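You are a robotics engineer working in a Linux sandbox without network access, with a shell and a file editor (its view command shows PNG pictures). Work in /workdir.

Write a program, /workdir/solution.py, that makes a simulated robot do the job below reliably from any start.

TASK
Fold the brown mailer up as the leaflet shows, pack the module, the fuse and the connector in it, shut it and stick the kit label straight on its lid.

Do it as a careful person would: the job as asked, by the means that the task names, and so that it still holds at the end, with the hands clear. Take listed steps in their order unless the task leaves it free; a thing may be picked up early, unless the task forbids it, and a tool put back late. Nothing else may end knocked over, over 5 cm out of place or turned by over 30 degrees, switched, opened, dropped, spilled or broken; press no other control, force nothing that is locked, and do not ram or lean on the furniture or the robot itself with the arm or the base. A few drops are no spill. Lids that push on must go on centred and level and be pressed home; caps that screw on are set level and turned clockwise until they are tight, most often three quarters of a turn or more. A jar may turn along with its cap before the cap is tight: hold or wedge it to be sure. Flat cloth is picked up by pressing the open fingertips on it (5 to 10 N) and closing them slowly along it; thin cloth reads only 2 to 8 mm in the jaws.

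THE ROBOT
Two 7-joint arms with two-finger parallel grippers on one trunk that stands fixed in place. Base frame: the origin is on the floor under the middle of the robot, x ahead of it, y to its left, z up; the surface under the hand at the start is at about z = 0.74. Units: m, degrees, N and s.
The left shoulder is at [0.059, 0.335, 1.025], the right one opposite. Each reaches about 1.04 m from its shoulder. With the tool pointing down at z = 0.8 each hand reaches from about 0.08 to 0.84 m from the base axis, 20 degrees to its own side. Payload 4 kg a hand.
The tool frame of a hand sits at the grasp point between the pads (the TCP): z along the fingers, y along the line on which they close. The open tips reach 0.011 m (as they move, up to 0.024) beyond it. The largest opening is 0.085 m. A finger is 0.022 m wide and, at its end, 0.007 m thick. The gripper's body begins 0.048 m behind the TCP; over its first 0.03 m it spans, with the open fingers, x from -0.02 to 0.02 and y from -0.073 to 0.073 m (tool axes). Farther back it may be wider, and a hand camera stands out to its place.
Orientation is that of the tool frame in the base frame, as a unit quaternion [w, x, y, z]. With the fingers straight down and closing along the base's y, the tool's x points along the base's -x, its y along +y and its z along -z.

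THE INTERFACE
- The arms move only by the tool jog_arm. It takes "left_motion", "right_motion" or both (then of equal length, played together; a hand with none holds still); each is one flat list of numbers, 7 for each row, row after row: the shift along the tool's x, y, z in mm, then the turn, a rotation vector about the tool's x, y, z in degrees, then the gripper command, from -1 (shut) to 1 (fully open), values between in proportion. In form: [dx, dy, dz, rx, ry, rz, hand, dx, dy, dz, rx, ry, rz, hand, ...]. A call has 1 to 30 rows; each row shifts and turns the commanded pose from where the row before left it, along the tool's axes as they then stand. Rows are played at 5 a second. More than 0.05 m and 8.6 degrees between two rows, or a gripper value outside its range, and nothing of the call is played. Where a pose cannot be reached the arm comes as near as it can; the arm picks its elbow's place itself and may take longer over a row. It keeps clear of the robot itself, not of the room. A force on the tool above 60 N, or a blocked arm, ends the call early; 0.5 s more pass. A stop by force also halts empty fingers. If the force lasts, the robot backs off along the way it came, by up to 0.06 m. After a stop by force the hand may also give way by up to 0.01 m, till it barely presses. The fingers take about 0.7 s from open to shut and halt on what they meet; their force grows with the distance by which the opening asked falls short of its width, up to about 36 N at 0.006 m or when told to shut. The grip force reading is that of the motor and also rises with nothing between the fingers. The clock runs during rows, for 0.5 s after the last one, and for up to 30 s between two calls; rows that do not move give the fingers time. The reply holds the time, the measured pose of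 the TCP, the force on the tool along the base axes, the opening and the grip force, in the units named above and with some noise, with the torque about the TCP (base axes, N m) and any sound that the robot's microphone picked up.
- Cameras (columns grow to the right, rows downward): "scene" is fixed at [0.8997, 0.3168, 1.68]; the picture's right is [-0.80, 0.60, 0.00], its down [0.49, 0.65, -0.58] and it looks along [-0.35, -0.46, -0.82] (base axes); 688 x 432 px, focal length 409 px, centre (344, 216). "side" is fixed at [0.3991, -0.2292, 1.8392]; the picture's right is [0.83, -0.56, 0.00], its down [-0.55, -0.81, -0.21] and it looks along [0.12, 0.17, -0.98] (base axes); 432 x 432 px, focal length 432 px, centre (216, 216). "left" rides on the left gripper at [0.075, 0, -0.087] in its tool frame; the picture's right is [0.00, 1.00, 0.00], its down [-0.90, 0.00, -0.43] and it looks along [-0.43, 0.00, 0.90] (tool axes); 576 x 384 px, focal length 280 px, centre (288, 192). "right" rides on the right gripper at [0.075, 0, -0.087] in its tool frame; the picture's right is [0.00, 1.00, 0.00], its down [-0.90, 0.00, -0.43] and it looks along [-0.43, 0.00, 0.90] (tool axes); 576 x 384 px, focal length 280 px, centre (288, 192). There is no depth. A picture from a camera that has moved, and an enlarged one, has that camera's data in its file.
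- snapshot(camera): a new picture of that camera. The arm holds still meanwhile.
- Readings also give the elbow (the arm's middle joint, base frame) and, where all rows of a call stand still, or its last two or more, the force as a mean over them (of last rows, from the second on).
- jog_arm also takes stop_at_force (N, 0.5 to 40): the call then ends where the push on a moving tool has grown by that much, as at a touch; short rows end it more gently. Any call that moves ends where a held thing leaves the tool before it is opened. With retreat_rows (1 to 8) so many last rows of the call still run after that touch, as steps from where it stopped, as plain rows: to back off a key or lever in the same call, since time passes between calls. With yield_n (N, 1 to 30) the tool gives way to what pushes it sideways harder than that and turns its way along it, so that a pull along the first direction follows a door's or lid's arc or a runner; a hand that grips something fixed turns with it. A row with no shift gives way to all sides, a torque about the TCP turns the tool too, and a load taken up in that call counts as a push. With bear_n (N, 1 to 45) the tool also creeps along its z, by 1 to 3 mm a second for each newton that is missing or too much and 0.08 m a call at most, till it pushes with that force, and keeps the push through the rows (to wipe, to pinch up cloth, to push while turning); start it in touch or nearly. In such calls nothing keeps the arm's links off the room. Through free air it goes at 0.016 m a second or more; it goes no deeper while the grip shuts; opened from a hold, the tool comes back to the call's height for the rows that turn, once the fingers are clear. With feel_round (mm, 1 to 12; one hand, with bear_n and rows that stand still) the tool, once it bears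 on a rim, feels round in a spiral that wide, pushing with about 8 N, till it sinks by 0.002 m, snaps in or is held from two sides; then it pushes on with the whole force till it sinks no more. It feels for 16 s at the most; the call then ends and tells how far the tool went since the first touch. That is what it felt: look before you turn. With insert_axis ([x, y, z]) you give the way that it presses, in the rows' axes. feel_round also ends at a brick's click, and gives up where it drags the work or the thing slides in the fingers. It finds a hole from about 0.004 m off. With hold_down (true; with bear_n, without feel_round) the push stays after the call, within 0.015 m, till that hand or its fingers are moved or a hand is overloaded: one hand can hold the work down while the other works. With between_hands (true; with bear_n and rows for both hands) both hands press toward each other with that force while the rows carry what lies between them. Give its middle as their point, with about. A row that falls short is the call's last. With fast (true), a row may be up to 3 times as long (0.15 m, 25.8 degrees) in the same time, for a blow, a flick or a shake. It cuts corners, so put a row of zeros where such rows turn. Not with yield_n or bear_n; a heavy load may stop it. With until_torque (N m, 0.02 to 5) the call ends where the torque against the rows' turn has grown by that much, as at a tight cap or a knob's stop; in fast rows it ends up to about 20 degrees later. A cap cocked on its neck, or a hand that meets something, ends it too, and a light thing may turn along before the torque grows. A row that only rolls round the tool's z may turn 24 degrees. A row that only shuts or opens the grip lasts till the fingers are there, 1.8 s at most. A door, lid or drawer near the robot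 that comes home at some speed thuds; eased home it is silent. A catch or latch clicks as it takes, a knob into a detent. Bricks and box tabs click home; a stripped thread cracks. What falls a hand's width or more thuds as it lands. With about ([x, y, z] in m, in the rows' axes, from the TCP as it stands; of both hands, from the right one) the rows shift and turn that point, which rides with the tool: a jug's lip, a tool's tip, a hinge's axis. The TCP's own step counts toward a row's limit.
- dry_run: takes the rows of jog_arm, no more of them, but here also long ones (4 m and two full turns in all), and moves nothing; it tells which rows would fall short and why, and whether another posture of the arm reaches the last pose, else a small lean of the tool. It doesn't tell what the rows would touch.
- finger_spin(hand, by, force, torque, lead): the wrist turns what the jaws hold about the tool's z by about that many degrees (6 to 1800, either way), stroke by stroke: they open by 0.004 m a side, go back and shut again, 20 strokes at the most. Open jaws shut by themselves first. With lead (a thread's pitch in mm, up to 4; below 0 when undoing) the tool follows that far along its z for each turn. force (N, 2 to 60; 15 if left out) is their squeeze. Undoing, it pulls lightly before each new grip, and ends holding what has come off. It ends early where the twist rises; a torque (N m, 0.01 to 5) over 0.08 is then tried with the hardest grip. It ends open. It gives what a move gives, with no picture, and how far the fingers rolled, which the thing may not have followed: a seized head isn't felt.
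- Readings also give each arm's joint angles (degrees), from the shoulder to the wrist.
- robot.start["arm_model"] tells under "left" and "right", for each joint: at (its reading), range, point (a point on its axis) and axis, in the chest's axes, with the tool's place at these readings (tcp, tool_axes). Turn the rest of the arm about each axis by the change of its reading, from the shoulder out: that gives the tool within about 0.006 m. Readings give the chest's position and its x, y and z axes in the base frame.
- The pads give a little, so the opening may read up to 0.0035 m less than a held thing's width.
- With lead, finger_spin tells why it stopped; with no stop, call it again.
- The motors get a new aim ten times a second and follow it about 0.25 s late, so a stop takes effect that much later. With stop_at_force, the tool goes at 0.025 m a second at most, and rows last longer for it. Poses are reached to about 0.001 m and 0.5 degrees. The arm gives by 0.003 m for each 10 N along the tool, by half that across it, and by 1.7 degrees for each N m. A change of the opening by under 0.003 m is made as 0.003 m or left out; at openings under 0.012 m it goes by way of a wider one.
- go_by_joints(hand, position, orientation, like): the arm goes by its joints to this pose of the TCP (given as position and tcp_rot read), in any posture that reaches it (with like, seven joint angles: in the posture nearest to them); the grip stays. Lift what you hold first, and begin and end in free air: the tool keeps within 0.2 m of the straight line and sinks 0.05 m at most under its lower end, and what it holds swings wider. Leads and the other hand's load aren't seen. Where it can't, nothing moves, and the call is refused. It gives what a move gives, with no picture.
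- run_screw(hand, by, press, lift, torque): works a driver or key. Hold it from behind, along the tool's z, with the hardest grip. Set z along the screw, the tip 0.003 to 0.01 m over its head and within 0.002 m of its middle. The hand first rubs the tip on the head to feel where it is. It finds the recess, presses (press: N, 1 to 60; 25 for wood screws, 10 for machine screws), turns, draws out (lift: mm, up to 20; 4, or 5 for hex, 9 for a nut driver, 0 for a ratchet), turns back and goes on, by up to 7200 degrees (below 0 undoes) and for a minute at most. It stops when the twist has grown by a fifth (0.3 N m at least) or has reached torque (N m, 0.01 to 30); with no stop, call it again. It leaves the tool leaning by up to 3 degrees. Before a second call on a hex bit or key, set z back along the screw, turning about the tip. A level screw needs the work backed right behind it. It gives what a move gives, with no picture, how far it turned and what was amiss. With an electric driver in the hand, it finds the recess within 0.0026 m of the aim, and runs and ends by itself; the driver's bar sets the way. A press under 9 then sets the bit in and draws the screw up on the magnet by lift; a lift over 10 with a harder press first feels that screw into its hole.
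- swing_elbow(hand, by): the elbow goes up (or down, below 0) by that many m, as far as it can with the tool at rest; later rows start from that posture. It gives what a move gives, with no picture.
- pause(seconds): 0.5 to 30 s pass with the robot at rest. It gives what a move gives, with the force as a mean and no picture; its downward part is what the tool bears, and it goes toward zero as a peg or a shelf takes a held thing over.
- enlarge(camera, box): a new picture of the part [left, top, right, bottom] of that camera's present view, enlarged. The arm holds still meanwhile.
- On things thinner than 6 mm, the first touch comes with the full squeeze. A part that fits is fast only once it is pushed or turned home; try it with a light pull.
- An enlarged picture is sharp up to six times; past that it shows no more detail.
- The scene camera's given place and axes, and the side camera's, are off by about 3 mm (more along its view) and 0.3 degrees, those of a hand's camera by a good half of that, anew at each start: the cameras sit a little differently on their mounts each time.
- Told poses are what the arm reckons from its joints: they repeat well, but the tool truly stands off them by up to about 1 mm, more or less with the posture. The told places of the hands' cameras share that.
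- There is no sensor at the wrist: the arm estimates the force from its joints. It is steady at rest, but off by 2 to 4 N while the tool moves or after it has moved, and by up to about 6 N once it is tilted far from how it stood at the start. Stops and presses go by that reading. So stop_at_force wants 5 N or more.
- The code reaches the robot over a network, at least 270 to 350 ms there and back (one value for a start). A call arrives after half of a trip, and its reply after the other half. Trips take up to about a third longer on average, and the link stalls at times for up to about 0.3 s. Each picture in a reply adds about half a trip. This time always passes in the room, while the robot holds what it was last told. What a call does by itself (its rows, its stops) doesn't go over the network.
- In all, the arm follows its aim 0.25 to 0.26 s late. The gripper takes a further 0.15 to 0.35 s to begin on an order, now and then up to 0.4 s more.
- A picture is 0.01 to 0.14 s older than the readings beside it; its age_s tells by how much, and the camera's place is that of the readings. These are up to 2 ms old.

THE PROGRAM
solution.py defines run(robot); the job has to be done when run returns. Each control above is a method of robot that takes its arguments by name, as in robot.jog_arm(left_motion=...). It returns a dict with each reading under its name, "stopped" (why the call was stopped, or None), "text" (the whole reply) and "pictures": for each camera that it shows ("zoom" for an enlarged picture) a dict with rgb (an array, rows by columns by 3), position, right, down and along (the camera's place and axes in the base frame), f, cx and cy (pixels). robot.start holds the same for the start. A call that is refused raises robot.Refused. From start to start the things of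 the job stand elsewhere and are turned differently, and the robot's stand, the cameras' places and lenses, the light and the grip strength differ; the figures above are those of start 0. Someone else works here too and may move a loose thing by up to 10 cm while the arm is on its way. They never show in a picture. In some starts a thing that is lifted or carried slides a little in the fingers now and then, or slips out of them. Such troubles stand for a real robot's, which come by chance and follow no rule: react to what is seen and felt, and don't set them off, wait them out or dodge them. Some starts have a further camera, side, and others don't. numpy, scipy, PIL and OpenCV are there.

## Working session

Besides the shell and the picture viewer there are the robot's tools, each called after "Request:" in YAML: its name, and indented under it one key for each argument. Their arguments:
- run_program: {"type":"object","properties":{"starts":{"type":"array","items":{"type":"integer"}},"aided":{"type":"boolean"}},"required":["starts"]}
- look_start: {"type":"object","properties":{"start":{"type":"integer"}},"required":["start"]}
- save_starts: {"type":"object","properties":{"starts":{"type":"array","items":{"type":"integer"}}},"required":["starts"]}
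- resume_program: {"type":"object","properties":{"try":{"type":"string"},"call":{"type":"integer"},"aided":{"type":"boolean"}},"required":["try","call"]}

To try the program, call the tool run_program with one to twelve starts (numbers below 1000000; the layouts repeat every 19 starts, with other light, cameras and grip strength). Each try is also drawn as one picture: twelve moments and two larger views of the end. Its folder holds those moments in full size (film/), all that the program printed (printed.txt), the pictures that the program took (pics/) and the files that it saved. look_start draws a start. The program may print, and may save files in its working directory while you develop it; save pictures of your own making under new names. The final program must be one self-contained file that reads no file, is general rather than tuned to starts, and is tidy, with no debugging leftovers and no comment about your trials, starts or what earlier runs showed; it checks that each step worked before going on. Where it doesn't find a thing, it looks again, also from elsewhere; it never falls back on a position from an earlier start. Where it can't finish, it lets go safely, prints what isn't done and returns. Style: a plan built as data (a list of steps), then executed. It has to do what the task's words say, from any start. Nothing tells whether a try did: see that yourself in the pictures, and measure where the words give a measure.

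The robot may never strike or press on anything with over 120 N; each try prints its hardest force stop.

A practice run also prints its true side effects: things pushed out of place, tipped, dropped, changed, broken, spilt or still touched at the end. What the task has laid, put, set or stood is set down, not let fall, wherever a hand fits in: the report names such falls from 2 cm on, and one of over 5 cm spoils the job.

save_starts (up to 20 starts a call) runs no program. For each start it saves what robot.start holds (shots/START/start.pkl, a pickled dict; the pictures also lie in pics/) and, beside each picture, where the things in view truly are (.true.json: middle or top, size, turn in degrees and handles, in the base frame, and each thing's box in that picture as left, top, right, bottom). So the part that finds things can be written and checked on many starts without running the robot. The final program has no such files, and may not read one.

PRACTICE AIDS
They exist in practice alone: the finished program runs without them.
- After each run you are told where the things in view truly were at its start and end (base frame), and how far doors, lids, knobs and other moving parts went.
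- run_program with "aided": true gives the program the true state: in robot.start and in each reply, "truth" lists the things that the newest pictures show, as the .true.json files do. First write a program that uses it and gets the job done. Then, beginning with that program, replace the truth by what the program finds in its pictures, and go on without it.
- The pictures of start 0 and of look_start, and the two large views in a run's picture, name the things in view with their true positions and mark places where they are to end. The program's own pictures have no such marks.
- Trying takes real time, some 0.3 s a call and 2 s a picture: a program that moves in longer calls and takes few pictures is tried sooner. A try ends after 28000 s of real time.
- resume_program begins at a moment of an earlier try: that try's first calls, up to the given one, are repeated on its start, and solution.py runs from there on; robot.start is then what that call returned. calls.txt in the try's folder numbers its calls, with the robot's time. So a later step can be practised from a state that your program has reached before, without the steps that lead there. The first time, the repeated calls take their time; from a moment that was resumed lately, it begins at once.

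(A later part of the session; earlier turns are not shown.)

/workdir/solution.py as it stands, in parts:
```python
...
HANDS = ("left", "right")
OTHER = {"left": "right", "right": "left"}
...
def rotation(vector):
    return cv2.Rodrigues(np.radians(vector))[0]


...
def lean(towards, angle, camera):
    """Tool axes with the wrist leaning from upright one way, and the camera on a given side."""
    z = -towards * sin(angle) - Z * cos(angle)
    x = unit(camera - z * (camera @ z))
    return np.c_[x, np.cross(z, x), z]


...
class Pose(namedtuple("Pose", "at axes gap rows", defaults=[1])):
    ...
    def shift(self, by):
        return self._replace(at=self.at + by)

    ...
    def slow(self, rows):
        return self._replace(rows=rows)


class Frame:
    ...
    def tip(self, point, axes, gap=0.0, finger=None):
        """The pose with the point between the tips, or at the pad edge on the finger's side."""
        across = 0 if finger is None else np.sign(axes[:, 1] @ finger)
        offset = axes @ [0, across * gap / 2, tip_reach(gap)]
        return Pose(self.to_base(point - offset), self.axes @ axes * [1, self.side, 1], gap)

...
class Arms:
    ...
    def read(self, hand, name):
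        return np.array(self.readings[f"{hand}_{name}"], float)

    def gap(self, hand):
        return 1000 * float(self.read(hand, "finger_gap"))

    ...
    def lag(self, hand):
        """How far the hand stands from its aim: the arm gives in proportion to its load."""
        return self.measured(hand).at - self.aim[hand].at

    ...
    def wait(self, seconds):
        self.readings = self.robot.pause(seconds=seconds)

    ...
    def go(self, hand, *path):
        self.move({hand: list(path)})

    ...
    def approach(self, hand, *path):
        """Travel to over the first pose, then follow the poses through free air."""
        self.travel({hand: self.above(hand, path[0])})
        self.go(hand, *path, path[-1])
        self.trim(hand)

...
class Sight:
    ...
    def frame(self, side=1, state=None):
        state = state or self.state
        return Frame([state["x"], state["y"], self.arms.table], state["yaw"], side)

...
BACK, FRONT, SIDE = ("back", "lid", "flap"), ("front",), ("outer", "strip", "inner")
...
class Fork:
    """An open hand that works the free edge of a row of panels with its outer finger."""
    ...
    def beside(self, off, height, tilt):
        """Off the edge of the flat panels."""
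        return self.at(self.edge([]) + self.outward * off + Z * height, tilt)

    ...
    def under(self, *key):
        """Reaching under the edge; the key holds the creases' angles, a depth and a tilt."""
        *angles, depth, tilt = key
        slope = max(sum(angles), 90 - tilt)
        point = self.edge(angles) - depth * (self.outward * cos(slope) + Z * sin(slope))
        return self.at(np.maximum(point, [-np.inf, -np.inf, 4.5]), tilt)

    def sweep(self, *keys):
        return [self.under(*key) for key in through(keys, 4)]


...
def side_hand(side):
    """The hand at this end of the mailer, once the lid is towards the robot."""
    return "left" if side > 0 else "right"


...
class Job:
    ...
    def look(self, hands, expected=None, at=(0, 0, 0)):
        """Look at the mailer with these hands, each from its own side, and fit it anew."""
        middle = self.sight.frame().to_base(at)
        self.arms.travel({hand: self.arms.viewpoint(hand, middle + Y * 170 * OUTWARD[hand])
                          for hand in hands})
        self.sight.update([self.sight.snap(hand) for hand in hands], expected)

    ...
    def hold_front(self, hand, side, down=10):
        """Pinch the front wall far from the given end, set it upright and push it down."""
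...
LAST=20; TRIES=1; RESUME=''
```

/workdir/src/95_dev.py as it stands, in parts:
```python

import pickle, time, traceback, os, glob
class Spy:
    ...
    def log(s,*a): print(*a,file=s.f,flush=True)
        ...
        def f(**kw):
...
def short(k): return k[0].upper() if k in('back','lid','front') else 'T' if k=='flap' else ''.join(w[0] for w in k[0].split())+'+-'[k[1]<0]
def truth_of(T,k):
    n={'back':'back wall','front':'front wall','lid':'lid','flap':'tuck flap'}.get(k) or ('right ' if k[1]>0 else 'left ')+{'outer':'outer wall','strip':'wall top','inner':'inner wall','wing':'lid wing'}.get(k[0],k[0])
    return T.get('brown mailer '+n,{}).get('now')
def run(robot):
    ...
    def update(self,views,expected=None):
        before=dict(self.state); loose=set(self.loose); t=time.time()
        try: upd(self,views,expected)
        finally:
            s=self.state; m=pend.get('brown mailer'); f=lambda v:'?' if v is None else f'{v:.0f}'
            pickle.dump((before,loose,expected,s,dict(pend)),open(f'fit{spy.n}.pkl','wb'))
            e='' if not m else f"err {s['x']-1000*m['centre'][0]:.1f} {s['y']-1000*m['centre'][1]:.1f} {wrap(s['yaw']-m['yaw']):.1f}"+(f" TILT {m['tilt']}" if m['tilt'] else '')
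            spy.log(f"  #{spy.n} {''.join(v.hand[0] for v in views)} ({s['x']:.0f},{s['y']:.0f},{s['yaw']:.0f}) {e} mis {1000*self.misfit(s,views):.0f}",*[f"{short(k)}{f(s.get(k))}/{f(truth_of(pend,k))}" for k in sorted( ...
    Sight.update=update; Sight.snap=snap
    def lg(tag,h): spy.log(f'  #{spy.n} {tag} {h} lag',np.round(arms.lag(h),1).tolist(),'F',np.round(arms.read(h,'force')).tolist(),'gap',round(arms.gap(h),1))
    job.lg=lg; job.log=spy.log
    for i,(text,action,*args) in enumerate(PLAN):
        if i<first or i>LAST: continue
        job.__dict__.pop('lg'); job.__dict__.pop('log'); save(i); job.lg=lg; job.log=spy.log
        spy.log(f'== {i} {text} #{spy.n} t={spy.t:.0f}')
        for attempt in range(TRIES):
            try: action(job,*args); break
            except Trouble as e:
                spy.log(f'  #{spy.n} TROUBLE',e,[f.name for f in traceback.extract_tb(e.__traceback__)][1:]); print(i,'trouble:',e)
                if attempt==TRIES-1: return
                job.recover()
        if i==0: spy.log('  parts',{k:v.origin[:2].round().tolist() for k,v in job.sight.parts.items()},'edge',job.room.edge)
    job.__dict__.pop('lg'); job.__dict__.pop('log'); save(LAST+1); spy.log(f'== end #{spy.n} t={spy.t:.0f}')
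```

```bash
cd /workdir && grep -n "^def \|^class " dev/ops.py dev/lib.py && sed -n '/^def side_op/,/^def [a-z_]*(/p' dev/ops.py && sed -n '/^def roll_op/,/^def [a-z_]*(/p' dev/ops.py
```

```text
dev/ops.py:3:def lid_chain(th):
dev/ops.py:8:def wall_push(P,sy,th,r,lam,x=0,n=None):
dev/ops.py:13:def lid_point(th,r):
dev/ops.py:18:def kick_back(b,w,top=33,sx=-1,stops=()):
dev/ops.py:30:def raise_back(b,w,rest=14,l0=0,top=135,stops=()):
dev/ops.py:48:def tilt(d,a,cam): return lean(d*sind(a)+Z*cosd(a),cam)
dev/ops.py:49:def up(t,dz): return (t[0]+[0,0,dz/1000],)+tuple(t[1:3])
dev/ops.py:50:def hold(b,w,h,tip,d,a,cam,force=40,high=260):
dev/ops.py:54:def press(b,h,force):
dev/ops.py:57:def chain(r0,L,ang):
dev/ops.py:59:def lift_end(b,w,h,d,lat,r0,L,share,top,pre,cam,gap=50,stops=(),wait=3,high=260):
dev/ops.py:73:def stick(w,d,lat,r,z,ph,lam,n=None):
dev/ops.py:76:def fork(b,w,h,d,lat,r0,L,lift,pre,keys,cam,gap=50,high=260,wait=(3,3),stops=(),lean0=38,lat2=None):
dev/ops.py:103:def overfold(b,w,h,d,lat,r0,a0,top,r=48,lams=(42,55),wait=6,high=260):
dev/ops.py:106:def shift(b,w,h,goal,yaw,wall=81,cam=-X):
dev/ops.py:114:def tip_on(w,P,nu,R,n=None):
dev/ops.py:118:def ear(b,w,h,sx,sy,wall=81,top=155,a=38,r=30,first=True,wait=6):
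dev/ops.py:130:def straddle(w,d,lat,cam):
dev/ops.py:136:def scoop(b,w,h,d,lat,r0,L,rise,pre,cam,gap=40,high=260,lean1=45,verbose=True):
dev/ops.py:156:def side_lift(b,w,h,sx,sy=-1,top=32,pre=7,gap=70,high=100,stops=()):
dev/ops.py:167:def pinch(b,w,h,x,wall,cam,to=88,down=8,high=230):
dev/ops.py:173:def ear2(b,w,h,sx,sy,wall=81,top=155,a=42,r=18,first=True,wait=6,az=0):
dev/ops.py:185:def side_fork(w,sx,lat,gap=40):
dev/ops.py:195:def wall_tip(w,d,lat,a,lam,cam,r=42,out=0,n=None):
dev/ops.py:198:def settle(b,h,pose,n=2,lim=14):
dev/ops.py:203:def withdraw(b,h,dist=130,dz=100):
dev/ops.py:205:def ear3(b,w,h,sx,sy,wall=88,top=155,a=42,r=20,first=True,wait=6,az=0,e0=-30):
dev/ops.py:217:def snd(b,h): print('   ',[(k,v) for k,v in b.last.items() if not k.startswith(('left','right','chest','time','text','pictures','truth','stopped'))], b.last[h+'_finger_gap'],b.last[h+'_finger_force'])
dev/ops.py:218:def side_op(b,w,h,o,H,sx,lat=-6,first=True):
dev/ops.py:231:def roll_op(b,w,h,sx,lat=-6):
dev/ops.py:240:def snd(b,h): print('   ',b.last.get('heard',''), b.last[h+'_finger_gap'],b.last[h+'_finger_force'])
dev/ops.py:241:def roll_op(b,w,h,sx,lat=-6):
dev/ops.py:252:def press_top(b,w,h,sx,lat=-6):
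dev/ops.py:257:def seat(b,w,h,sx,lat=-6):
dev/ops.py:264:def pack(b,w,h,name,x,lean_,y=2):
dev/ops.py:276:def lid_pt(B,lid,r,flap=None,rf=0):
dev/ops.py:281:def flap_pose(w,x,lid,flap,rf,gap,cam,dz=0,n=None,B=89,out=0):
dev/ops.py:283:def wing(b,w,h,sx,lid,top=152,B=89,wait=6):
dev/ops.py:295:def rise(b,h,z=1.06):
dev/ops.py:297:def strip_hold(b,w,h,sx,force=25):
dev/ops.py:302:def tuck(w,l,f,lam,gap,r=33,out=0,n=None,x=0):
dev/ops.py:307:def tuck2(w,l,f,r,rb,n=None,x=0):
dev/ops.py:311:def lid_push(w,l,rb,lam,gap,dz=0,n=None):
dev/lib.py:4:def q2R(q): return Rot.from_quat([q[1],q[2],q[3],q[0]]).as_matrix()
dev/lib.py:5:def R2q(R):
dev/lib.py:7:def Rz(d): return Rot.from_euler('z',d,degrees=True).as_matrix()
dev/lib.py:8:def Rx(d): return Rot.from_euler('x',d,degrees=True).as_matrix()
dev/lib.py:9:def Ry(d): return Rot.from_euler('y',d,degrees=True).as_matrix()
dev/lib.py:10:def unit(v): v=np.asarray(v,float); return v/np.linalg.norm(v)
dev/lib.py:11:def frame(z,x):
dev/lib.py:14:class Bot:
dev/lib.py:98:def proj(pic,P):
dev/lib.py:101:def zoom_at(b,c,P,half):
dev/lib.py:105:def tip_pose(P,R,off=(0,0,0.024)): return (np.asarray(P)-R@np.asarray(off),R)
dev/lib.py:106:def loadpic(f):
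dev/lib.py:109:def backproj(pic,uv,z):
dev/lib.py:112:class Arm:
dev/lib.py:148:def tipz(h): return 24.1-(56.94-np.sqrt(57.15**2-(h-4.9)**2))
dev/lib.py:149:def sind(a): return np.sin(np.radians(a))
dev/lib.py:150:def cosd(a): return np.cos(np.radians(a))
dev/lib.py:151:class Work:
dev/lib.py:176:def lean(up,cam):
dev/lib.py:179:def angs(r,thr=0.4):
dev/lib.py:181:def cage(b,goal,goal_yaw,clear=1.0,z=0.7,gap=0,tilt=0,diag=None,per=3,parts=1):
dev/lib.py:208:def zoom_tool(b,h,pt,half=14):
def side_op(b,w,h,o,H,sx,lat=-6,first=True):
    G,on,seg=side_fork(w,sx,lat); d=sx*X
    b.travel(**{h:G(225,70,45)})
    b.go(**{o:[H(0,n=2),H(32,n=4)]}); w.look('lifted')
    keys=[((5,3,3),22,45),((25,7,7),27,40),((45,4,4),30,30),((75,4,4),33,15),((88,6,6),33,12),((90,45,10),33,12),((90,80,12),33,12),((90,100,12),33,12)]
    b.go(**{h:[G(222,5,45),on(*keys[0])+(4,)]}); w.look('under')
    b.go(**{o:[H(0,n=4),H(-10,n=2)]}); w.look('down'); w.sync()
    b.go(**{h:sum([seg(k0,k1) for k0,k1 in zip(keys[:4],keys[1:5])],[])}); w.look('up')
    for k0,k1 in zip(keys[4:],keys[5:]):
        b.go(**{h:seg(k0,k1)}); w.look(k1)
    b.r.pause(seconds=4)
    b.go(**{h:seg(keys[-1],((85,55,5),33,12))+seg(((85,55,5),33,12),((45,45,0),30,15))}); 
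    b.go(**{h:[up(b.cmd[h]+(None,),60)]}); w.look('free')
def roll_op(b,w,h,sx,lat=-6):
def roll_op(b,w,h,sx,lat=-6):
    d=sx*X; S=straddle(w,d,lat*Y,-Y)
    b.go(**{h:[S((52,52,12),30,40,60,50),S((52,52,12),30,40,60,8)]}); w.look('before')
    b.go(**{h:[S((a,58,15),30,40,60) for a in np.arange(50,91,5)]}); w.look('up')
    K=np.array([(90,58,15,30,40),(90,90,20,28,30),(90,95,45,28,18),(90,95,65,28,8),(90,90,80,30,2)],float)
    for k0,k1 in zip(K,K[1:]):
        b.go(**{h:[S(k[:3],k[3],k[4],n=2) for k in np.linspace(k0,k1,4)[1:]]}); w.look(k1.tolist()); snd(b,h)
    b.go(**{h:[S((90,90,90),34,0,7,n=6)]}); snd(b,h); w.look('pinch'); b.snap(h)
    b.go(**{h:[w.pose([sx*87.4,lat,27],tilt(X,0,-Y),30,n=5),w.pose([sx*87.4,lat,130],tilt(X,0,-Y),30)]}); snd(b,h); w.look('free'); b.snap(h)
def snd(b,h): print('   ',b.last.get('heard',''), b.last[h+'_finger_gap'],b.last[h+'_finger_force'])
def roll_op(b,w,h,sx,lat=-6):
    d=sx*X; S=straddle(w,d,lat*Y,-Y)
    b.go(**{h:[S((52,52,12),30,40,60,50),S((52,52,12),30,40,60,8)]}); w.look('before')
    b.go(**{h:[S((a,58,15),30,40,60) for a in np.arange(50,91,5)]}); w.look('up')
    K=np.array([(90,58,15,30,40),(90,90,20,32,30),(90,95,45,44,12),(90,92,62,48,3),(90,85,80,47,0)],float)
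    for k0,k1 in zip(K,K[1:]):
        b.go(**{h:[S(k[:3],k[3],k[4],n=2) for k in np.linspace(k0,k1,4)[1:]]}); w.look(k1.tolist()); snd(b,h)
    T=lambda z,gap,n=None:w.pose([sx*87.4,lat,z],tilt(X,0,-Y),gap,n=n)
    b.go(**{h:[T(13,6,6)]}); snd(b,h); w.look('pinch')
    b.go(**{h:[T(6,6,4)]}); snd(b,h); w.look('down')
    b.go(**{h:[T(10,30,5),T(90,30)]}); snd(b,h); w.look('free'); b.snap(h)
def press_top(b,w,h,sx,lat=-6):
```

```bash
cd /workdir && sed -n '128,136p;183,217p;252,264p' dev/ops.py && sed -n 151,180p dev/lib.py && cat runs/069_start12/log.txt && ls runs/069_start12 runs/069_start12/film
```

```text
    b.r.pause(seconds=wait)
    b.go(**{h:[at(e) for e in np.linspace(top,85,7)]+[o(at(85),60,10)]}); w.look('free')
def straddle(w,d,lat,cam):
    def S(ang,r,lam,gap=None,out=0,n=None):
        x,z,a=chain(90.8,[58.1,6.8,r],ang); x,z=x+(1.5+out)*sind(a),z-(1.5+out)*cosd(a)
        if gap is None: gap=(92.8-x)/cosd(lam)
        return w.pose(d*x+lat+Z*z,tilt(d,lam,cam),gap,-d,n)
    return S
def scoop(b,w,h,d,lat,r0,L,rise,pre,cam,gap=40,high=260,lean1=45,verbose=True):
    b.r.pause(seconds=wait)
    b.go(**{h:[at(e) for e in np.linspace(top,85,7)]+[o(at(85),60,10)]}); w.look('free')
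def side_fork(w,sx,lat,gap=40):
    def G(r,z,t=7,n=None): return w.pose(sx*X*r+Z*z+lat*Y,tilt(sx*X,t,-Y),gap,sx*X,n)
    def on(ang,dep,lam):
        r,z,a=chain(90.8,[58.1,6.8,54.8],ang)
        r,z=r+1.5*sind(a),z-1.5*cosd(a); el=max(a,90-lam)
        return G(r-dep*cosd(el),max(4.5,z-dep*sind(el)),lam)
    def seg(k0,k1):
        k0,k1=np.r_[k0[0],k0[1],k0[2]],np.r_[k1[0],k1[1],k1[2]]
        n=max(2,int(np.abs(k1-k0).max()/4)); return [on(k[:-2],*k[-2:]) for k in np.linspace(k0,k1,n+1)[1:]]
    return G,on,seg
def wall_tip(w,d,lat,a,lam,cam,r=42,out=0,n=None):
    v=d*cosd(a)+Z*sind(a); nu=-d*sind(a)+Z*cosd(a)
    return tip_on(w,d*56.5+lat+1.5*Z+r*v-(1.5+out)*nu,nu,tilt(d,lam,cam),n)
def settle(b,h,pose,n=2,lim=14):
    """command past the arm's give till the measured place is the wanted one"""
    for i in range(n):
        e=pose[0]-b.meas(h)[0]; c=b.cmd[h][0]+e; o=c-pose[0]; o*=min(1,lim/1000/np.linalg.norm(o))
        b.go(**{h:[(pose[0]+o,pose[1],pose[2],3)]})
def withdraw(b,h,dist=130,dz=100):
    p,R=b.meas(h); b.go(**{h:[(p,R,None,3),(p+[0,0,0.002],R,None,2),(p-R[:,2]*dist/1000,R),(p-R[:,2]*dist/1000+[0,0,dz/1000],R)]})
def ear3(b,w,h,sx,sy,wall=88,top=155,a=42,r=20,first=True,wait=6,az=0,e0=-30):
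    from kin import ear_frame
    R=Rz(-sx*az)@tilt(sx*X,45,-Y)
    def at(e,out=0):
        H,u,v,m=ear_frame(sx,sy,wall,e); return tip_on(w,H+a*u+r*v-(1.5+out)*m,m,R)
    o=lambda t,dx,dz=0:(t[0]+w.M@np.array([sx*dx,0,dz])/1000,)+t[1:]
    if first: b.travel(**{h:o(at(e0,10),60,220)})
    b.go(**{h:[o(at(e0,10),50,10),at(e0,10)]})
    for e0,e1 in((e0,45),(45,100),(100,top)):
        b.go(**{h:[at(e) for e in np.linspace(e0,e1,8)]}); w.look(f'ear {e1}')
    b.r.pause(seconds=wait)
    b.go(**{h:[at(e) for e in np.linspace(top,80,7)]+[o(at(80),60,10)]}); w.look('free')
def snd(b,h): print('   ',[(k,v) for k,v in b.last.items() if not k.startswith(('left','right','chest','time','text','pictures','truth','stopped'))], b.last[h+'_finger_gap'],b.last[h+'_finger_force'])
def press_top(b,w,h,sx,lat=-6):
    T=lambda z,n=None:w.pose([sx*85.5,lat,z],tilt(X,0,-Y),0,n=n)
    b.go(**{h:[T(90,5),T(66),T(56,4)]}); snd(b,h); w.look('top')
    b.go(**{h:[T(48,4)]}); snd(b,h); w.look('top')
    b.go(**{h:[T(66,3),T(120)]}); w.look('free')
def seat(b,w,h,sx,lat=-6):
    T=lambda z,gap,n=None:w.pose([sx*87.4,lat,z],tilt(X,0,-Y),gap,n=n,off=[0,0,24])
    for i in range(4):
        b.go(**{h:[T(7,26,4),T(7,0,1)]+[T(z,0,1) for z in (8,9,10,11,12,12)]}); snd(b,h); w.look('pinch')
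        if b.last[h+'_finger_gap']<0.011: break
    b.go(**{h:[T(0,0,6)]}); snd(b,h); w.look('down')
    b.go(**{h:[T(8,0,2),T(8,30,5),T(90,30)]}); snd(b,h); w.look('free'); b.snap(h)
def pack(b,w,h,name,x,lean_,y=2):
class Work:
    """poses in the mailer frame, mm"""
    def __init__(s,b):
        if 'brown mailer' not in b.truth: b.snap('side')
        if 'brown mailer' not in b.truth: b.snap('scene')
        s.b=b; s.O,s.M=b.mailer()
    def W(s,*p): return s.O+s.M@np.array(p if len(p)==3 else p[0],float)/1000
    def pose(s,p,R,gap=0,side=0,n=None,off=None):
        """tip edge of finger `side` (0: middle) at p; R in mailer frame"""
        if np.ndim(side): side=np.sign(R[:,1]@np.asarray(side,float))
        o=np.array([0,side*gap/2,tipz(gap/2)]) if off is None else np.array(off,float)
        t=(s.W(np.array(p,float)-R@o),s.M@R,min(1.0,gap/85*2-1))
        return t+(n,) if n else t
    def look(s,tag,c='side',h='right',thr=0.4):
        b=s.b; r=b.snap(c)
        sh=lambda n:''.join(x[0].upper() for x in n.split()[2:]).replace('LL','Lw').replace('RL','Rw')
        now={sh(t['name']):round(t['now']) for t in r['truth'] if 'now' in t}
        now.update({'at':(round(t['centre'][0]*1000),round(t['centre'][1]*1000),round(t['yaw']),t['tilt']) for t in r['truth'] if t['name']=='brown mailer'})
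        old=s.__dict__.setdefault('old',{}); out=[]
        for h in('left','right'):
            F=np.round(s.M.T@b.last[h+'_force']).astype(int); e=np.round(s.M.T@(b.meas(h)[0]-b.cmd[h][0])*1000).astype(int)
            if h not in old or np.abs(old[h]-np.r_[F,e]).max()>=3: out.append(f"{h[0]}:F{F.tolist()}e{e.tolist()}"); old[h]=np.r_[F,e]
        print(str(tag).replace(', ',','),*[x.replace(', ',',') for x in out+[f'{k}={v}' for k,v in now.items() if old.get(k,0)!=v]]); old.update(now)
        return r
    def sync(s): s.O,s.M=s.b.mailer()
def lean(up,cam):
    """tool frame from the direction tip->wrist and the camera's side"""
    return frame(-np.asarray(up,float),cam)
def angs(r,thr=0.4):
    return {t['name'][13:]:t['now'] for t in r['truth'] if 'now' in t and abs(t['now'])>thr}
== 0 find the mailer, the parts and the label #0 t=0
  #18 lrlrllrr (342,18,279) err -0.0 -1.1 0.2 mis 0
  parts {'module': [385.0, 360.0], 'connector': [466.0, 300.0], 'fuse': [548.0, 322.0]} edge 195.0
== 1 make room to work #18 t=42
== 2 lay the blank sideways #29 t=76
  #32 lr (341,19,279) err -0.7 0.4 0.2 mis 0
  #35 lr (341,19,279) err -0.6 0.5 0.3 mis 0
  #43 lr (404,-36,362) err -0.2 -0.1 0.1 mis 0
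== 3 raise the back wall #43 t=110
  #46 r (404,-36,362) err 0.5 -0.5 0.0 mis 0
  #52 l (403,-35,362) err -0.6 0.7 0.0 mis 0
  #65 l (401,-33,363) err -3.2 3.1 0.9 mis 0 B57/55 T-7/? L10/?
  #77 lr (404,-36,362) err 0.0 0.1 0.0 mis 8 B85/87 T-9/1 L3/-3
== 4 raise the front wall #77 t=205
  #80 l (402,-36,362) err -2.2 -0.2 -0.0 mis 7 B85/87 T-4/1 L2/-3
  #86 r (404,-37,362) err -0.2 -1.0 -0.1 mis 3 B83/84 T-4/? L2/-3
  #106 lr (407,-35,363) err 1.3 0.6 -0.2 mis 26 B82/84 T-4/1 F90/90 L2/-3
== 5 turn the lid towards the robot #106 t=281
  #109 lr (408,-35,363) err 1.7 0.6 -0.1 mis 27 B82/84 T-4/1 F90/90 L3/-3
  #112 l (404,-36,363) err -1.7 -0.4 -0.4 mis 15 B81/84 T-4/1 F89/90 L3/-3
  #123 lr (467,-5,90) err -0.7 0.5 0.0 mis 20 B79/? T-5/1 F87/? L1/-3
== 6 fold in the first two ears #123 t=330
  #126 r (469,-4,90) err 1.2 0.7 -0.2 mis 14 B79/81 T-4/1 F88/89 L3/-3
  #132 l (468,-3,90) err -1.3 0.1 -0.1 mis 10 B79/81 T-5/? F87/90 L2/-3
  #154 l (469,-2,90) err -1.9 0.5 -0.3 mis 7 be+96/? fe+90/90 B75/75 T-4/? F88/90 L-2/-3
== 7 fold in the other two ears #156 t=429
  #159 l (470,-3,90) err -1.4 -0.2 -0.1 mis 6 be+96/94 fe+90/90 B75/75 T-4/1 F89/89 L-2/-3
  #165 r (470,-4,90) err -0.4 -0.8 0.0 mis 5 be+96/94 fe+90/90 B74/75 T-4/? F87/89 L-1/-3
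  #187 r (472,-3,90) err -0.6 -0.5 0.1 mis 0 be-92/? be+96/94 fe-90/91 fe+90/90 B75/74 T-4/? F88/90 L-3/-3
== 8 raise the first side wall #189 t=522
  #192 l (472,-4,90) err -0.2 -0.8 -0.1 mis 0 be-93/? be+96/94 fe-90/? fe+90/90 B75/75 T-4/1 F90/90 L-3/-3
  #198 r (471,-3,90) err -0.4 0.1 0.0 mis 0 be-93/? be+96/94 fe-90/91 fe+90/90 B76/75 T-4/? F90/89 L-4/-3
  #209 r (472,-3,90) err -0.5 -0.9 -0.1 mis 0 be-93/? be+96/94 fe-90/91 fe+90/89 i-10/? o-52/? s-49/? B77/76 T-3/? F90/90 L-3/-3
== 9 raise the other side wall #211 t=585
  #214 r (473,-1,90) err 1.1 0.6 -0.2 mis 0 be-93/92 be+96/? fe-90/91 fe+90/? i-10/30 o-51/51 s-49/32 B77/? T-3/1 F89/88 L-3/-3
  #220 l (473,-1,90) err -0.9 0.5 -0.1 mis 1 be-93/92 be+96/? fe-90/91 fe+90/89 i-12/30 o-50/51 s-51/32 B77/76 T-2/? F91/90 L-3/-3
  #231 l (473,-1,90) err -0.9 0.5 0.1 mis 2 be-93/92 be+96/? fe-90/91 fe+90/90 i-12/30 i+8/? o-49/51 o+52/? s-51/31 s+48/? B78/78 T-2/? F91/90 L-2/-3
== 10 roll in the first side wall #233 t=651
  #236 r (475,0,90) err 1.5 1.2 0.1 mis 0 be-93/92 be+96/? fe-90/91 fe+90/? i-11/30 i+9/? o-50/51 o+52/? s-50/31 s+48/? B78/? T-2/1 F90/90 L-3/-3
  #242 l (474,-1,90) err -1.2 0.5 0.3 mis 0 be-94/91 be+96/? fe-90/91 fe+90/90 i-12/30 i+8/? o-49/51 o+52/? s-51/31 s+48/? B78/78 T-3/? F91/90 L-3/-3
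  #247 STOP stopped in row 3 (left hand): the held thing left the tool; the commanded pose is now the measured one
  #253 l (476,1,90) err -0.8 0.6 0.1 mis 2 be-94/91 be+96/? fe-90/91 fe+90/90 i-12/30 i+111/? o-48/51 o+71/? s-51/31 s+106/? B82/82 T-4/? F91/90 L-2/-3
  #255 TROUBLE the side wall stands at 71 degrees ['roll_side', 'require']
runs/069_start12:
calls.txt
film
film.png
fit106.pkl
fit109.pkl
fit112.pkl
fit123.pkl
fit126.pkl
fit132.pkl
fit154.pkl
fit159.pkl
fit165.pkl
fit18.pkl
fit187.pkl
fit192.pkl
fit198.pkl
fit209.pkl
fit214.pkl
fit220.pkl
fit231.pkl
fit236.pkl
fit242.pkl
fit253.pkl
fit32.pkl
fit35.pkl
fit43.pkl
fit46.pkl
fit52.pkl
fit65.pkl
fit77.pkl
fit80.pkl
fit86.pkl
log.txt
pics
printed.txt
solution.py
state1.pkl
state10.pkl
state2.pkl
state3.pkl
state4.pkl
state5.pkl
state6.pkl
state7.pkl
state8.pkl
state9.pkl

runs/069_start12/film:
00_0s.png
01_27s.png
02_56s.png
03_101s.png
04_130s.png
05_166s.png
06_217s.png
07_274s.png
08_339s.png
09_478s.png
10_595s.png
11_714s.png
```

```bash
cd /workdir && for r in 051 052 053 054 055 056 057; do echo "--- $r"; tail -n 12 runs/${r}_start12/solution.py | cut -c1-220; head -c 2600 runs/${r}_start12/printed.txt; done 2>/dev/null | cut -c1-200 | head -230
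```

```text
--- 051
    b.go(right=[S(a) for a in np.linspace(154,80,12)]+[o(S(80),60)]); w.look('free'); w.sync()
    b.go(right=[o(S(80),120,100),o(S(80),120,260)]); withdraw(b,'left',50,120)
    hold(b,w,'right',(-55,13),-X,40,-Y,50); w.sync()
    keys=[((15,),12,38),((45,),12,20),((90,),12,5),((110,),12,15),((137,),12,35)]
    K,seg,G=fork(b,w,'left',-Y,-25*X,56.5,[57.1],(42,),[14,14,12,7],keys,-X,wait=(3,0.5),stops=(0.5,),lat2=28*X,high=150)
    def S(a,n=None):
        x,z=56.5+45*cosd(a)+1.5*sind(a),1.5+45*sind(a)-1.5*cosd(a); return G(x,z,35,n)
    b.go(left=[S(a) for a in np.linspace(137,154,5)]); w.look(154); settle(b,'left',S(154)); w.look('settled')
    robot.pause(seconds=6); w.look('held'); b.snap('scene')
    b.go(left=[S(a) for a in np.linspace(154,137,4)]+seg(K[4],K[3])+seg(K[3],np.array([75,12,10]))); 
    b.go(left=[up(b.cmd['left']+(None,),200)]); w.look('free')
    withdraw(b,'right',50,230); w.look('holder out')
commanded poses NOT restored 50.89999999999995 [ 0.4504  0.2494  1.0002  0.4203 -0.1494  1.0008 32.    ]
hold l:F[2,-6,39]e[0,0,15] r:F[-2,1,1]e[0,0,-1] at=(417,80,-179,0)
edge r:F[-2,7,8]e[-1,4,1]
lifted 1 r:F[-2,8,4]e[-1,4,0] TF=8 L=24 BW=7
free r:F[-2,1,0]e[0,0,-1] TF=1 L=9 BW=0
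under L=10
[8,20,2,22,45] TF=2 L=19 BW=8
[30,27,2,22,20] TF=4 L=30 BW=27
[50,27,2,22,5] L=32 BW=45
[104,27,2,22,0] TF=3 L=29 BW=102
free TF=2 BW=54 L=15
under
90 r:F[-2,5,0]e[0,1,-1] BW=92
120 BW=120 TF=1
141 r:F[-1,10,5]e[0,4,2] BW=137 L=0 RBE=-4 LBE=-4
154 r:F[2,15,10]e[0,6,4] BW=145 L=-12 LBE=-22 RBE=-22
settled r:F[3,25,17]e[-1,13,6] BW=150 L=-20 LBE=-40 RBE=-40
held L=-21 LBE=-43 RBE=-43 at=(418,81,-179,0)
free r:F[-1,2,0]e[0,0,-1] BW=89 L=-3 RBE=-22 LBE=-22
Traceback (most recent call last):
  File "solution.py", line 22, in run
    hold(b,w,'right',(-55,13),-X,40,-Y,50); w.sync()
    ~~~~^^^^^^^^^^^^^^^^^^^^^^^^^^^^^^^^^^
  File "/workdir/dev/ops.py", line 53, in hold
    b.travel(**{h:G(high)}); b.go(**{h:[G(low+12),G(low+2,3),G(low-10,4)]}); press(b,h,force); w.look('hold')
    ~~~~~~~~^^^^^^^^^^^^^^^
  File "/workdir/dev/lib.py", line 38, in travel
    r=s.go(**{h:s.jpath(h,*t) for h,t in T.items()},step=0.045,turn=8.4)
                ~~~~~~~^^^^^^
  File "/workdir/dev/lib.py", line 34, in jpath
    if q1 is None: raise RuntimeError(f'no posture {h} {p}')
                   ^^^^^^^^^^^^^^^^^^^^^^^^^^^^^^^^^^^^^^^^^
RuntimeError: no posture right [0.4887 0.0692 1.0185]
--- 052
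    b.travel(left=(np.array([0.45,0.35,1.0]),DOWN@Rz(0),-1))
    H=pinch(b,w,'right',-55,89,-X,90,0)
    O,M=w.O,w.M; y0=np.degrees(np.arctan2(M[1,0],M[0,0])); d=(90-y0+180)%360-180; way=[]
    for t in np.linspace(0,1,max(5,int(abs(d)/5)))[1:]:
        w.O,w.M=O+(np.r_[0.43,0.0,0.74]-O)*t,Rz(y0+d*t); way.append(H(0.5))
    b.go(right=way+[H(-10,n=3)]); w.look('turned'); w.sync()
    ear3(b,w,'left',1,1,88,az=20); ear3(b,w,'left',1,-1,90,first=False)
    H2=pinch(b,w,'left',55,90,X,90,10)
    b.go(right=[H(0,n=2),H(0,30,5),H(120,30)]); w.look('swapped'); w.sync()
    ear3(b,w,'right',-1,1,88,az=20); ear3(b,w,'right',-1,-1,90,first=False)
    side_op(b,w,'right','left',H2,-1)
    roll_op(b,w,'right',-1)
hold l:F[1,-4,38]e[0,0,15] r:F[8,8,38]e[-1,0,17] RBE=-6 BW=81 RwW=1 L=2 at=(417,80,-179,0)
STOP row 4 (left hand): the force on the tool passed i
edge l:F[-2,-7,13]e[-6,-9,-2] r:F[-1,3,4]e[2,-3,0] BW=77 RwW=-1 L=1 at=(417,80,-177,0)
STOP row 4 (left hand): the held thing left the tool; 
lifted 0.5 l:F[-1,-1,1]e[0,-1,-1] r:F[0,1,0]e[1,-1,0] at=(417,79,-177,0)
lifted 1
free at=(418,79,-177,0)
under BW=76 at=(417,75,-177,0)
[45,12,20]
[90,12,5]
[110,12,15]
[137,12,35]
152
settled
held
free TF=1
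STOP row 6 (right hand): the arm was blocked (forearm 
holder out
pinched LBE=-12
0.0
turned r:F[-2,-2,9]e[-1,-2,4] LBE=-13 BW=69 at=(424,30,156,1)
SHORT left hand out of reach, approached as far as the arm can row 1 (row 1: joint 4 at its end (1 is at the shoulder); short by 0.01 m and 0.0 degrees)
SHORT left hand out of reach, approached as far as the arm can row 1 (row 1: joint 4 at its end (1 is at the shoulder); short by 0.023 m and 0.0 degrees)
ear 45 r:F[-2,1,8]e[-2,0,4] LwW=1 at=(422,29,157,1)
SHORT left hand out of reach, approached as far as the arm can row 1 (row 1: joint 4 at its end (1 is at the shoulder); short by 0.024 m and 0.0 degrees)
ear 100
SHORT left hand out of reach, approached as far as the arm can row 1 (row 1: joint 4 at its end (1 is at the shoulder); short by 0.026 m and 0.0 degrees)
ear 155
SHORT left hand out of reach, approached as far as the arm can row 1 (row 1: joint 4 at its end (1 is at the shoulder); short by 0.026 m and 0.0 degrees)
free
SHORT left hand out of reach, approached as far as the arm can row 1 (row 1: joint 4 at its end (1 is at the shoulder); short by 0.027 m and 2.0 degrees)
SHORT left hand out of reach, approached as far as the arm can row 1 (row 1: joint 4 at its end (1 is at the shoulder); short by 0.027 m and 2.0 degrees)
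ear 45 LBE=-14
SHORT left hand out of reach, approached as far as the arm can row 1 (row 1: joint 4 at its end (1 is at the shoulder); short by 0.026 m and 2.0 degrees)
ear 100 at=(421,29,157,1)
SHORT left hand out of reach, approached as far as the arm can row 1 (row 1: joint 4 at its end (1 is at the shoulder); short by 0.024 m and 2.0 degrees)
ear 155
SHORT left hand out of reach, approached as far as the arm can row 1 (row 1: joint 4 at its end (1 is at the shoulder); short by 0.023 m and 2.0 degrees)
free
pinched at=(419,29,158,0)
0.0
swapped r:F[-1,0,2]e[0,0,0] LwW=2 BW=78 LBE=-12 at=(399,44,-155,0)
Traceback (most recent call last):
hold l:F[-1,-1,1]e[1,0,0] r:F[10,11,41]e[-1,0,20] ROW=1 RBE=-22 BW=86 RFE=1 RwW=-1 L=-5 TF=1 at=(417,82,-178,0)
edge l:F[-1,-17,6]e[-1,-11,0]
lifted 0.5 l:F[-3,-15,0]e[-1,-10,-2] FW=16 at=(418,82,-178,0)
lifted 1 l:F[-1,0,0]e[0,-1,1] FW=10
free
under l:F[0,-3,1]e[0,-2,0] r:F[8,8,40]e[-3,0,20] FW=13
[45,12,20] l:F[0,-5,-2]e[0,-3,-1] FW=41 at=(419,82,-178,0)
[90,12,5] l:F[0,-5,1]e[1,-2,1] FW=86
[110,12,15] FW=104
[137,12,35] FW=133 ROW=0 RFE=0
152 l:F[1,-10,8]e[0,-5,3] FW=142 RFE=-16 LFE=-16
settled FW=149 RFE=-36 LFE=-36
held FW=154 RFE=-55 LFE=-55 at=(419,82,-179,0)
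free l:F[0,0,0]e[0,-1,0] RFE=-28 FW=91 at=(420,82,-179,0)
holder out r:F[-1,2,0]e[0,2,-1] LFE=-28
pinched FW=89 BW=85 LBE=-22 L=-4 at=(419,82,-179,1)
0.003
turned r:F[-3,3,19]e[-1,-1,8] FW=90 BW=84 at=(430,1,90,0)
ear 45 r:F[-2,1,16]e[0,-2,7] RBE=42 RwW=0 at=(432,1,90,0)
ear 100 RBE=98 BW=88
ear 155 RBE=154 BW=82
free RBE=90
ear 45 RFE=45 BW=80
ear 100 l:F[3,-1,0]e[1,0,0] RFE=97
ear 155 RFE=153
free l:F[0,0,1]e[1,0,0] r:F[-2,-1,11]e[0,-3,6] RFE=90 at=(433,2,90,0)
pinched l:F[4,2,16]e[1,-1,9] at=(432,1,91,0)
0.0033
swapped r:F[0,-1,0]e[-1,-1,-2] at=(431,1,90,0)
ear 45 r:F[-3,-1,1]e[-1,-1,-1] LBE=43 FW=91 at=(433,1,90,0)
ear 100 LBE=98 FW=90 BW=88
ear 155 r:F[-2,-4,0]e[-1,-1,0] LBE=153 BW=82
free LBE=90 at=(432,1,90,0)
ear 45 LFE=45 BW=81
ear 100 LFE=100
ear 155 r:F[-2,-1,0]e[-1,0,-1] LFE=154
free LFE=92
lifted l:F[1,-1,1]e[1,0,0] FW=73 at=(434,2,90,17)
under r:F[-6,-2,4]e[-1,-1,0] LOW=2 at=(434,3,90,17)
down l:F[3,5,17]e[1,0,8] LIW=2 LWT=3 FW=90 LOW=6 at=(431,2,90,0)
up r:F[-2,-3,0]e[0,0,0] LIW=4 LWT=5 LOW=89
((90,45,10),33,12) r:F[-4,-1,3]e[-1,-1,0] LIW=12 LWT=40 LOW=90 LBE=91 at=(432,2,90,0)
((90,80,12),33,12) r:F[-4,-2,7]e[-1,0,2] LIW=28 LWT=66 BW=82
((90,100,12),33,12) LIW=33 LWT=84 LBE=90 BW=83
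free r:F[-1,-1,1]e[-1,0,0] LIW=14 LWT=51 BW=84 LOW=51 at=(432,1,90,0)
before
up LWT=65 LIW=16 LOW=84
[90.0,90.0,20.0,28.0,30.0] LWT=88 LOW=90 LIW=22 LFE=91
    [('hardest press of base, trunk or arm so far', '37 N')] 0.0396 0.6
[90.0,95.0,45.0,28.0,18.0] LWT=96 LIW=41 BW=86
    [('hardest press of base, trunk or arm so far', '37 N')] 0.0285 1.8
STOP row 6 (right hand): the held thing left the tool;
[90.0,95.0,65.0,28.0,8.0] l:F[3,2,14]e[0,-1,7] r:F[-2,-4,-2]e[0,0,-1] LWT=98 LOW=89 LIW=57 LFE=90 LBE=89
    [('hardest press of base, trunk or arm so far', '37 N')] 0.0215 2.9
[90.0,90.0,80.0,30.0,2.0] r:F[-2,0,2]e[1,0,1] LIW=62
    [('hardest press of base, trunk or arm so far', '37 N')] 0.0189 8.1
    [('hardest press of base, trunk or arm so far', '37 N')] 0.0189 21.5
pinch r:F[-2,1,10]e[1,0,6] LIW=6--- 054
from ops import *
def run(robot):
    b=Bot(robot)
    w=Work(b); P=w.pose; w.look('start'); h='right'; sx=-1; lat=-6
    d=sx*X; S=straddle(w,d,lat*Y,-Y)
    K=np.array([(90,95,45,28,18),(90,90,62,27,8),(90,82,85,24,2)],float)
    for k0,k1 in zip(K,K[1:]):
        b.go(**{h:[S(k[:3],k[3],k[4],n=2) for k in np.linspace(k0,k1,4)[1:]]}); w.look(k1.tolist()); snd(b,h)
    b.go(**{h:[S((90,80,100),21,0,7,n=6)]}); snd(b,h); w.look('pinch'); b.snap(h)
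    for i in range(4):
        b.go(**{h:[up(b.cmd[h]+(None,),-4)+(2,)]}); snd(b,h); w.look(i)
    b.go(**{h:[w.pose([sx*87.4,lat,27],tilt(X,0,-Y),30,n=5),w.pose([sx*87.4,lat,130],tilt(X,0,-Y),30)]}); snd(b,h); w.look('free'); b.snap(h)
start l:F[1,4,16]e[0,-1,7] r:F[-2,-2,3]e[0,-1,0] LWT=96 LOW=90 LIW=41 LFE=91 RFE=90 LBE=90 FW=90 RBE=90 BW=86 at=(432,1,90,0)
STOP row 6 (right hand): the held thing left the tool;
[90.0,90.0,62.0,27.0,8.0] LWT=97 LIW=48 LOW=89 LFE=90 LBE=89
    [('hardest press of base, trunk or arm so far', '37 N')] 0.0241 1.1
[90.0,82.0,85.0,24.0,2.0] r:F[0,-2,-1]e[0,0,-1] LWT=98 LIW=62
    [('hardest press of base, trunk or arm so far', '37 N')] 0.017 5.0
    [('hardest press of base, trunk or arm so far', '37 N')] 0.017 18.5
pinch LWT=97 LIW=63 ROW=1 at=(433,1,90,1)
    [('hardest press of base, trunk or arm so far', '37 N')] 0.017 18.2
0 r:F[0,-3,2]e[1,0,1] LIW=64 at=(433,1,90,0)
    [('hardest press of base, trunk or arm so far', '37 N')] 0.017 18.0
1 r:F[-1,-1,11]e[1,0,4]
    [('hardest press of base, trunk or arm so far', '37 N')] 0.017 18.2
2 l:F[1,2,13]e[-1,-2,7] r:F[-3,1,20]e[1,0,8]
    [('hardest press of base, trunk or arm so far', '37 N')] 0.017 18.2
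3 r:F[-4,3,28]e[1,0,12]
    [('hardest press of base, trunk or arm so far', '37 N')] 0.03 0.0
free r:F[-1,-1,1]e[0,0,0] LIW=37 LWT=58 L=-4 TF=1 LFE=89 at=(433,0,90,0)
--- 055
def run(robot):
    b=Bot(robot)
    w=Work(b); P=w.pose; w.look('start'); h='right'; sx=-1; lat=-6
    d=sx*X; S=straddle(w,d,lat*Y,-Y)
    K=np.array([(90,95,45,28,18),(90,95,45,48,10),(90,92,62,48,3),(90,85,80,47,0)],float)
    for k0,k1 in zip(K,K[1:]):
        b.go(**{h:[S(k[:3],k[3],k[4],n=2) for k in np.linspace(k0,k1,4)[1:]]}); w.look(k1.tolist()); snd(b,h)
    b.go(**{h:[S((90,82,98),46,0,0,n=1)[:2]+(7/42.5-1,1)]}) if 0 else None
    b.go(**{h:[w.pose([sx*87.4,lat,13],tilt(X,0,-Y),6,n=6)]}); snd(b,h); w.look('pinch'); b.snap(h)
    for i in range(2):
        b.go(**{h:[up(b.cmd[h]+(None,),-4)+(2,)]}); snd(b,h); w.look(i)
    b.go(**{h:[w.pose([sx*87.4,lat,13],tilt(X,0,-Y),30,n=5),w.pose([sx*87.4,lat,130],tilt(X,0,-Y),30)]}); snd(b,h); w.look('free'); b.snap(h)
start l:F[1,4,16]e[0,-1,7] r:F[-2,-2,3]e[0,-1,0] LWT=96 LOW=90 LIW=41 LFE=91 RFE=90 FW=90 RBE=90 BW=86 at=(432,1,90,0)
[90.0,95.0,45.0,48.0,10.0] r:F[0,-2,0]e[0,0,-1] LOW=89 LWT=98
    [('hardest press of base, trunk or arm so far', '37 N')] 0.0422 0.3
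[90.0,92.0,62.0,48.0,3.0] LIW=55
    [('hardest press of base, trunk or arm so far', '37 N')] 0.0303 1.3
[90.0,85.0,80.0,47.0,0.0] LIW=63 LFE=90
    [('hardest press of base, trunk or arm so far', '37 N')] 0.0248 9.1
    [('hardest press of base, trunk or arm so far', '37 N')] 0.0137 14.4
```

View /workdir/runs/069_start12/film.png

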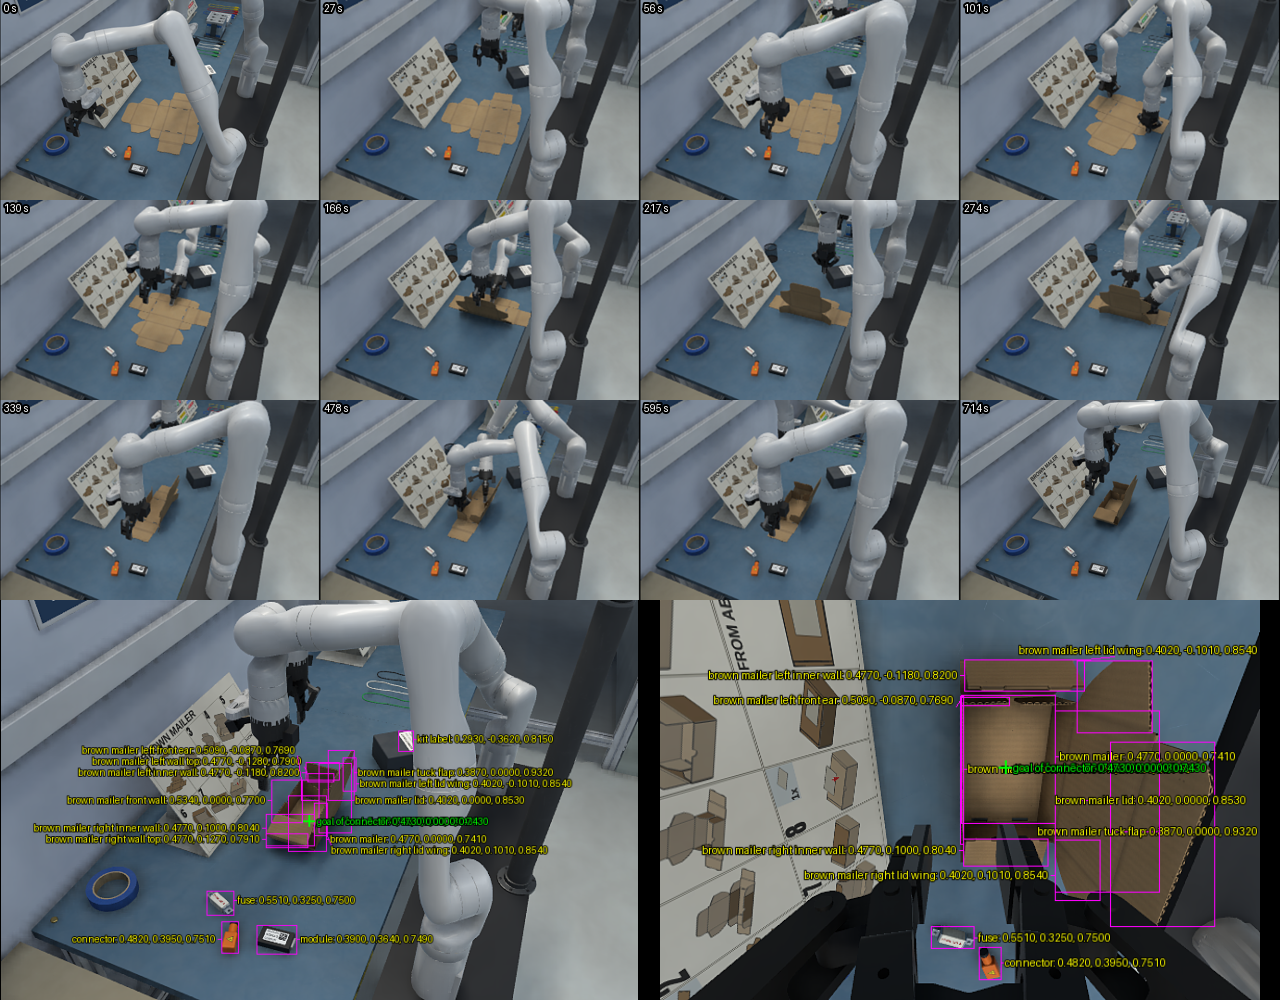

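```bash
cd /workdir && python3 - <<'E'
s=open('src/95_dev.py').read()
s=s.replace("    job.lg=lg; job.log=spy.log\n    for i,","""    job.lg=lg; job.log=spy.log
    def tr(tag,*keys,cam=None):
        T={}
        for c in (cam or ('scene',)):
            r=spy.snapshot(camera=c); T.update(spy.fresh)
        m=T.get('brown mailer'); f=lambda v:'?' if v is None else f'{v:.0f}'
        spy.log(f'  #{spy.n} {tag}',*[f'{short(k)}{f(truth_of(T,k))}' for k in keys],m and (np.round(1000*np.array(m['centre'][:2])).tolist(),round(m['yaw']),m['tilt']),*[f"{h[0]}F{np.round(job.sight.frame().axes.T@arms.read(h,'force')).astype(int).tolist()}e{np.round(job.sight.frame().axes.T@arms.lag(h)).astype(int).tolist()}g{arms.gap(h):.1f}".replace(' ','') for h in HANDS])
    global TR; TR=tr
    if 'EXP' in globals(): return EXP(job)
    for i,""")
s=s.replace("import pickle, time","TR=lambda *a,**k:None\nimport pickle, time")
open('src/95_dev.py','w').write(s)
E
cat > build.sh <<'E'
#!/bin/bash
# usage: build.sh LAST TRIES [RESUME [EXPFILE]]
cd /workdir; cat src/[1-8]*.py src/95_dev.py $4 > solution.py; echo "LAST=$1; TRIES=$2; RESUME='$3'" >> solution.py; python3 -c "
import ast;ast.parse(open('solution.py').read())"; python3 -m pyflakes solution.py 2>/dev/null | grep -v 'imported but\|multiple imports'
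E
mkdir -p exp; cat > exp/a.py <<'E'

def EXP(job):
    arms,sight=job.arms,job.sight; side=-1; hand=side_hand(side); holder=OTHER[hand]
    K=['back','lid',('back ear',side),('outer',side),('strip',side),('inner',side)]; C=('scene','left','right')
    T=lambda tag:TR(tag,*K,cam=C)
    grip=job.hold_front(holder,side); job.look([hand],{'front':90}); frame=sight.frame(side)
    def ear(z): return frame.tip(np.array([86,27,z]),rotation(X*22)@lean(X,15,-Y))
    arms.approach(hand,ear(200),ear(80)); T('over')
    for z in (55,48):
        arms.go(hand,ear(z).slow(5)); T(z)
    arms.wait(5); arms.go(hand,ear(80).slow(4),ear(150)); T('free'); arms.wait(20); T('20s')
    fork = Fork(sight.frame(side), SIDE, -6)
    keys = [(5, 3, 3, 22, 45), (25, 7, 7, 27, 40), (45, 4, 4, 30, 30), (75, 4, 4, 33, 15),
            (88, 6, 6, 33, 12), (90, 45, 10, 33, 12), (90, 80, 12, 33, 12), (90, 100, 12, 33, 12)]
    arms.approach(hand, fork.beside(15, 200, 45), fork.beside(15, 70, 45))
    arms.go(holder, grip.slow(2), grip.shift(Z * 32).slow(4)); T('lifted')
    arms.go(hand, fork.beside(12, 5, 45), fork.under(*keys[0]).slow(4))
    arms.go(holder, grip.slow(4), grip.shift(-Z * 10).slow(2)); T('down')
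    arms.go(hand, *fork.sweep(*keys[:5])); T('up')
    for i in (5,6,7): arms.go(hand, *fork.sweep(*keys[i-1:i+1])); T(keys[i])
    arms.wait(4)
    arms.go(hand, *fork.sweep(keys[-1], (85, 55, 5, 33, 12), (45, 45, 0, 30, 15))); T('free')
E
./build.sh 20 1 069_start12/state8.pkl exp/a.py; sed -n '186,192p' runs/069_start12/calls.txt | cut -c1-150
```

```text
186 515.2 s jog_arm
187 515.6 s snapshot
188 519.6 s jog_arm
189 521.6 s jog_arm
190 523.8 s jog_arm
191 525.6 s jog_arm
192 526.1 s snapshot
```

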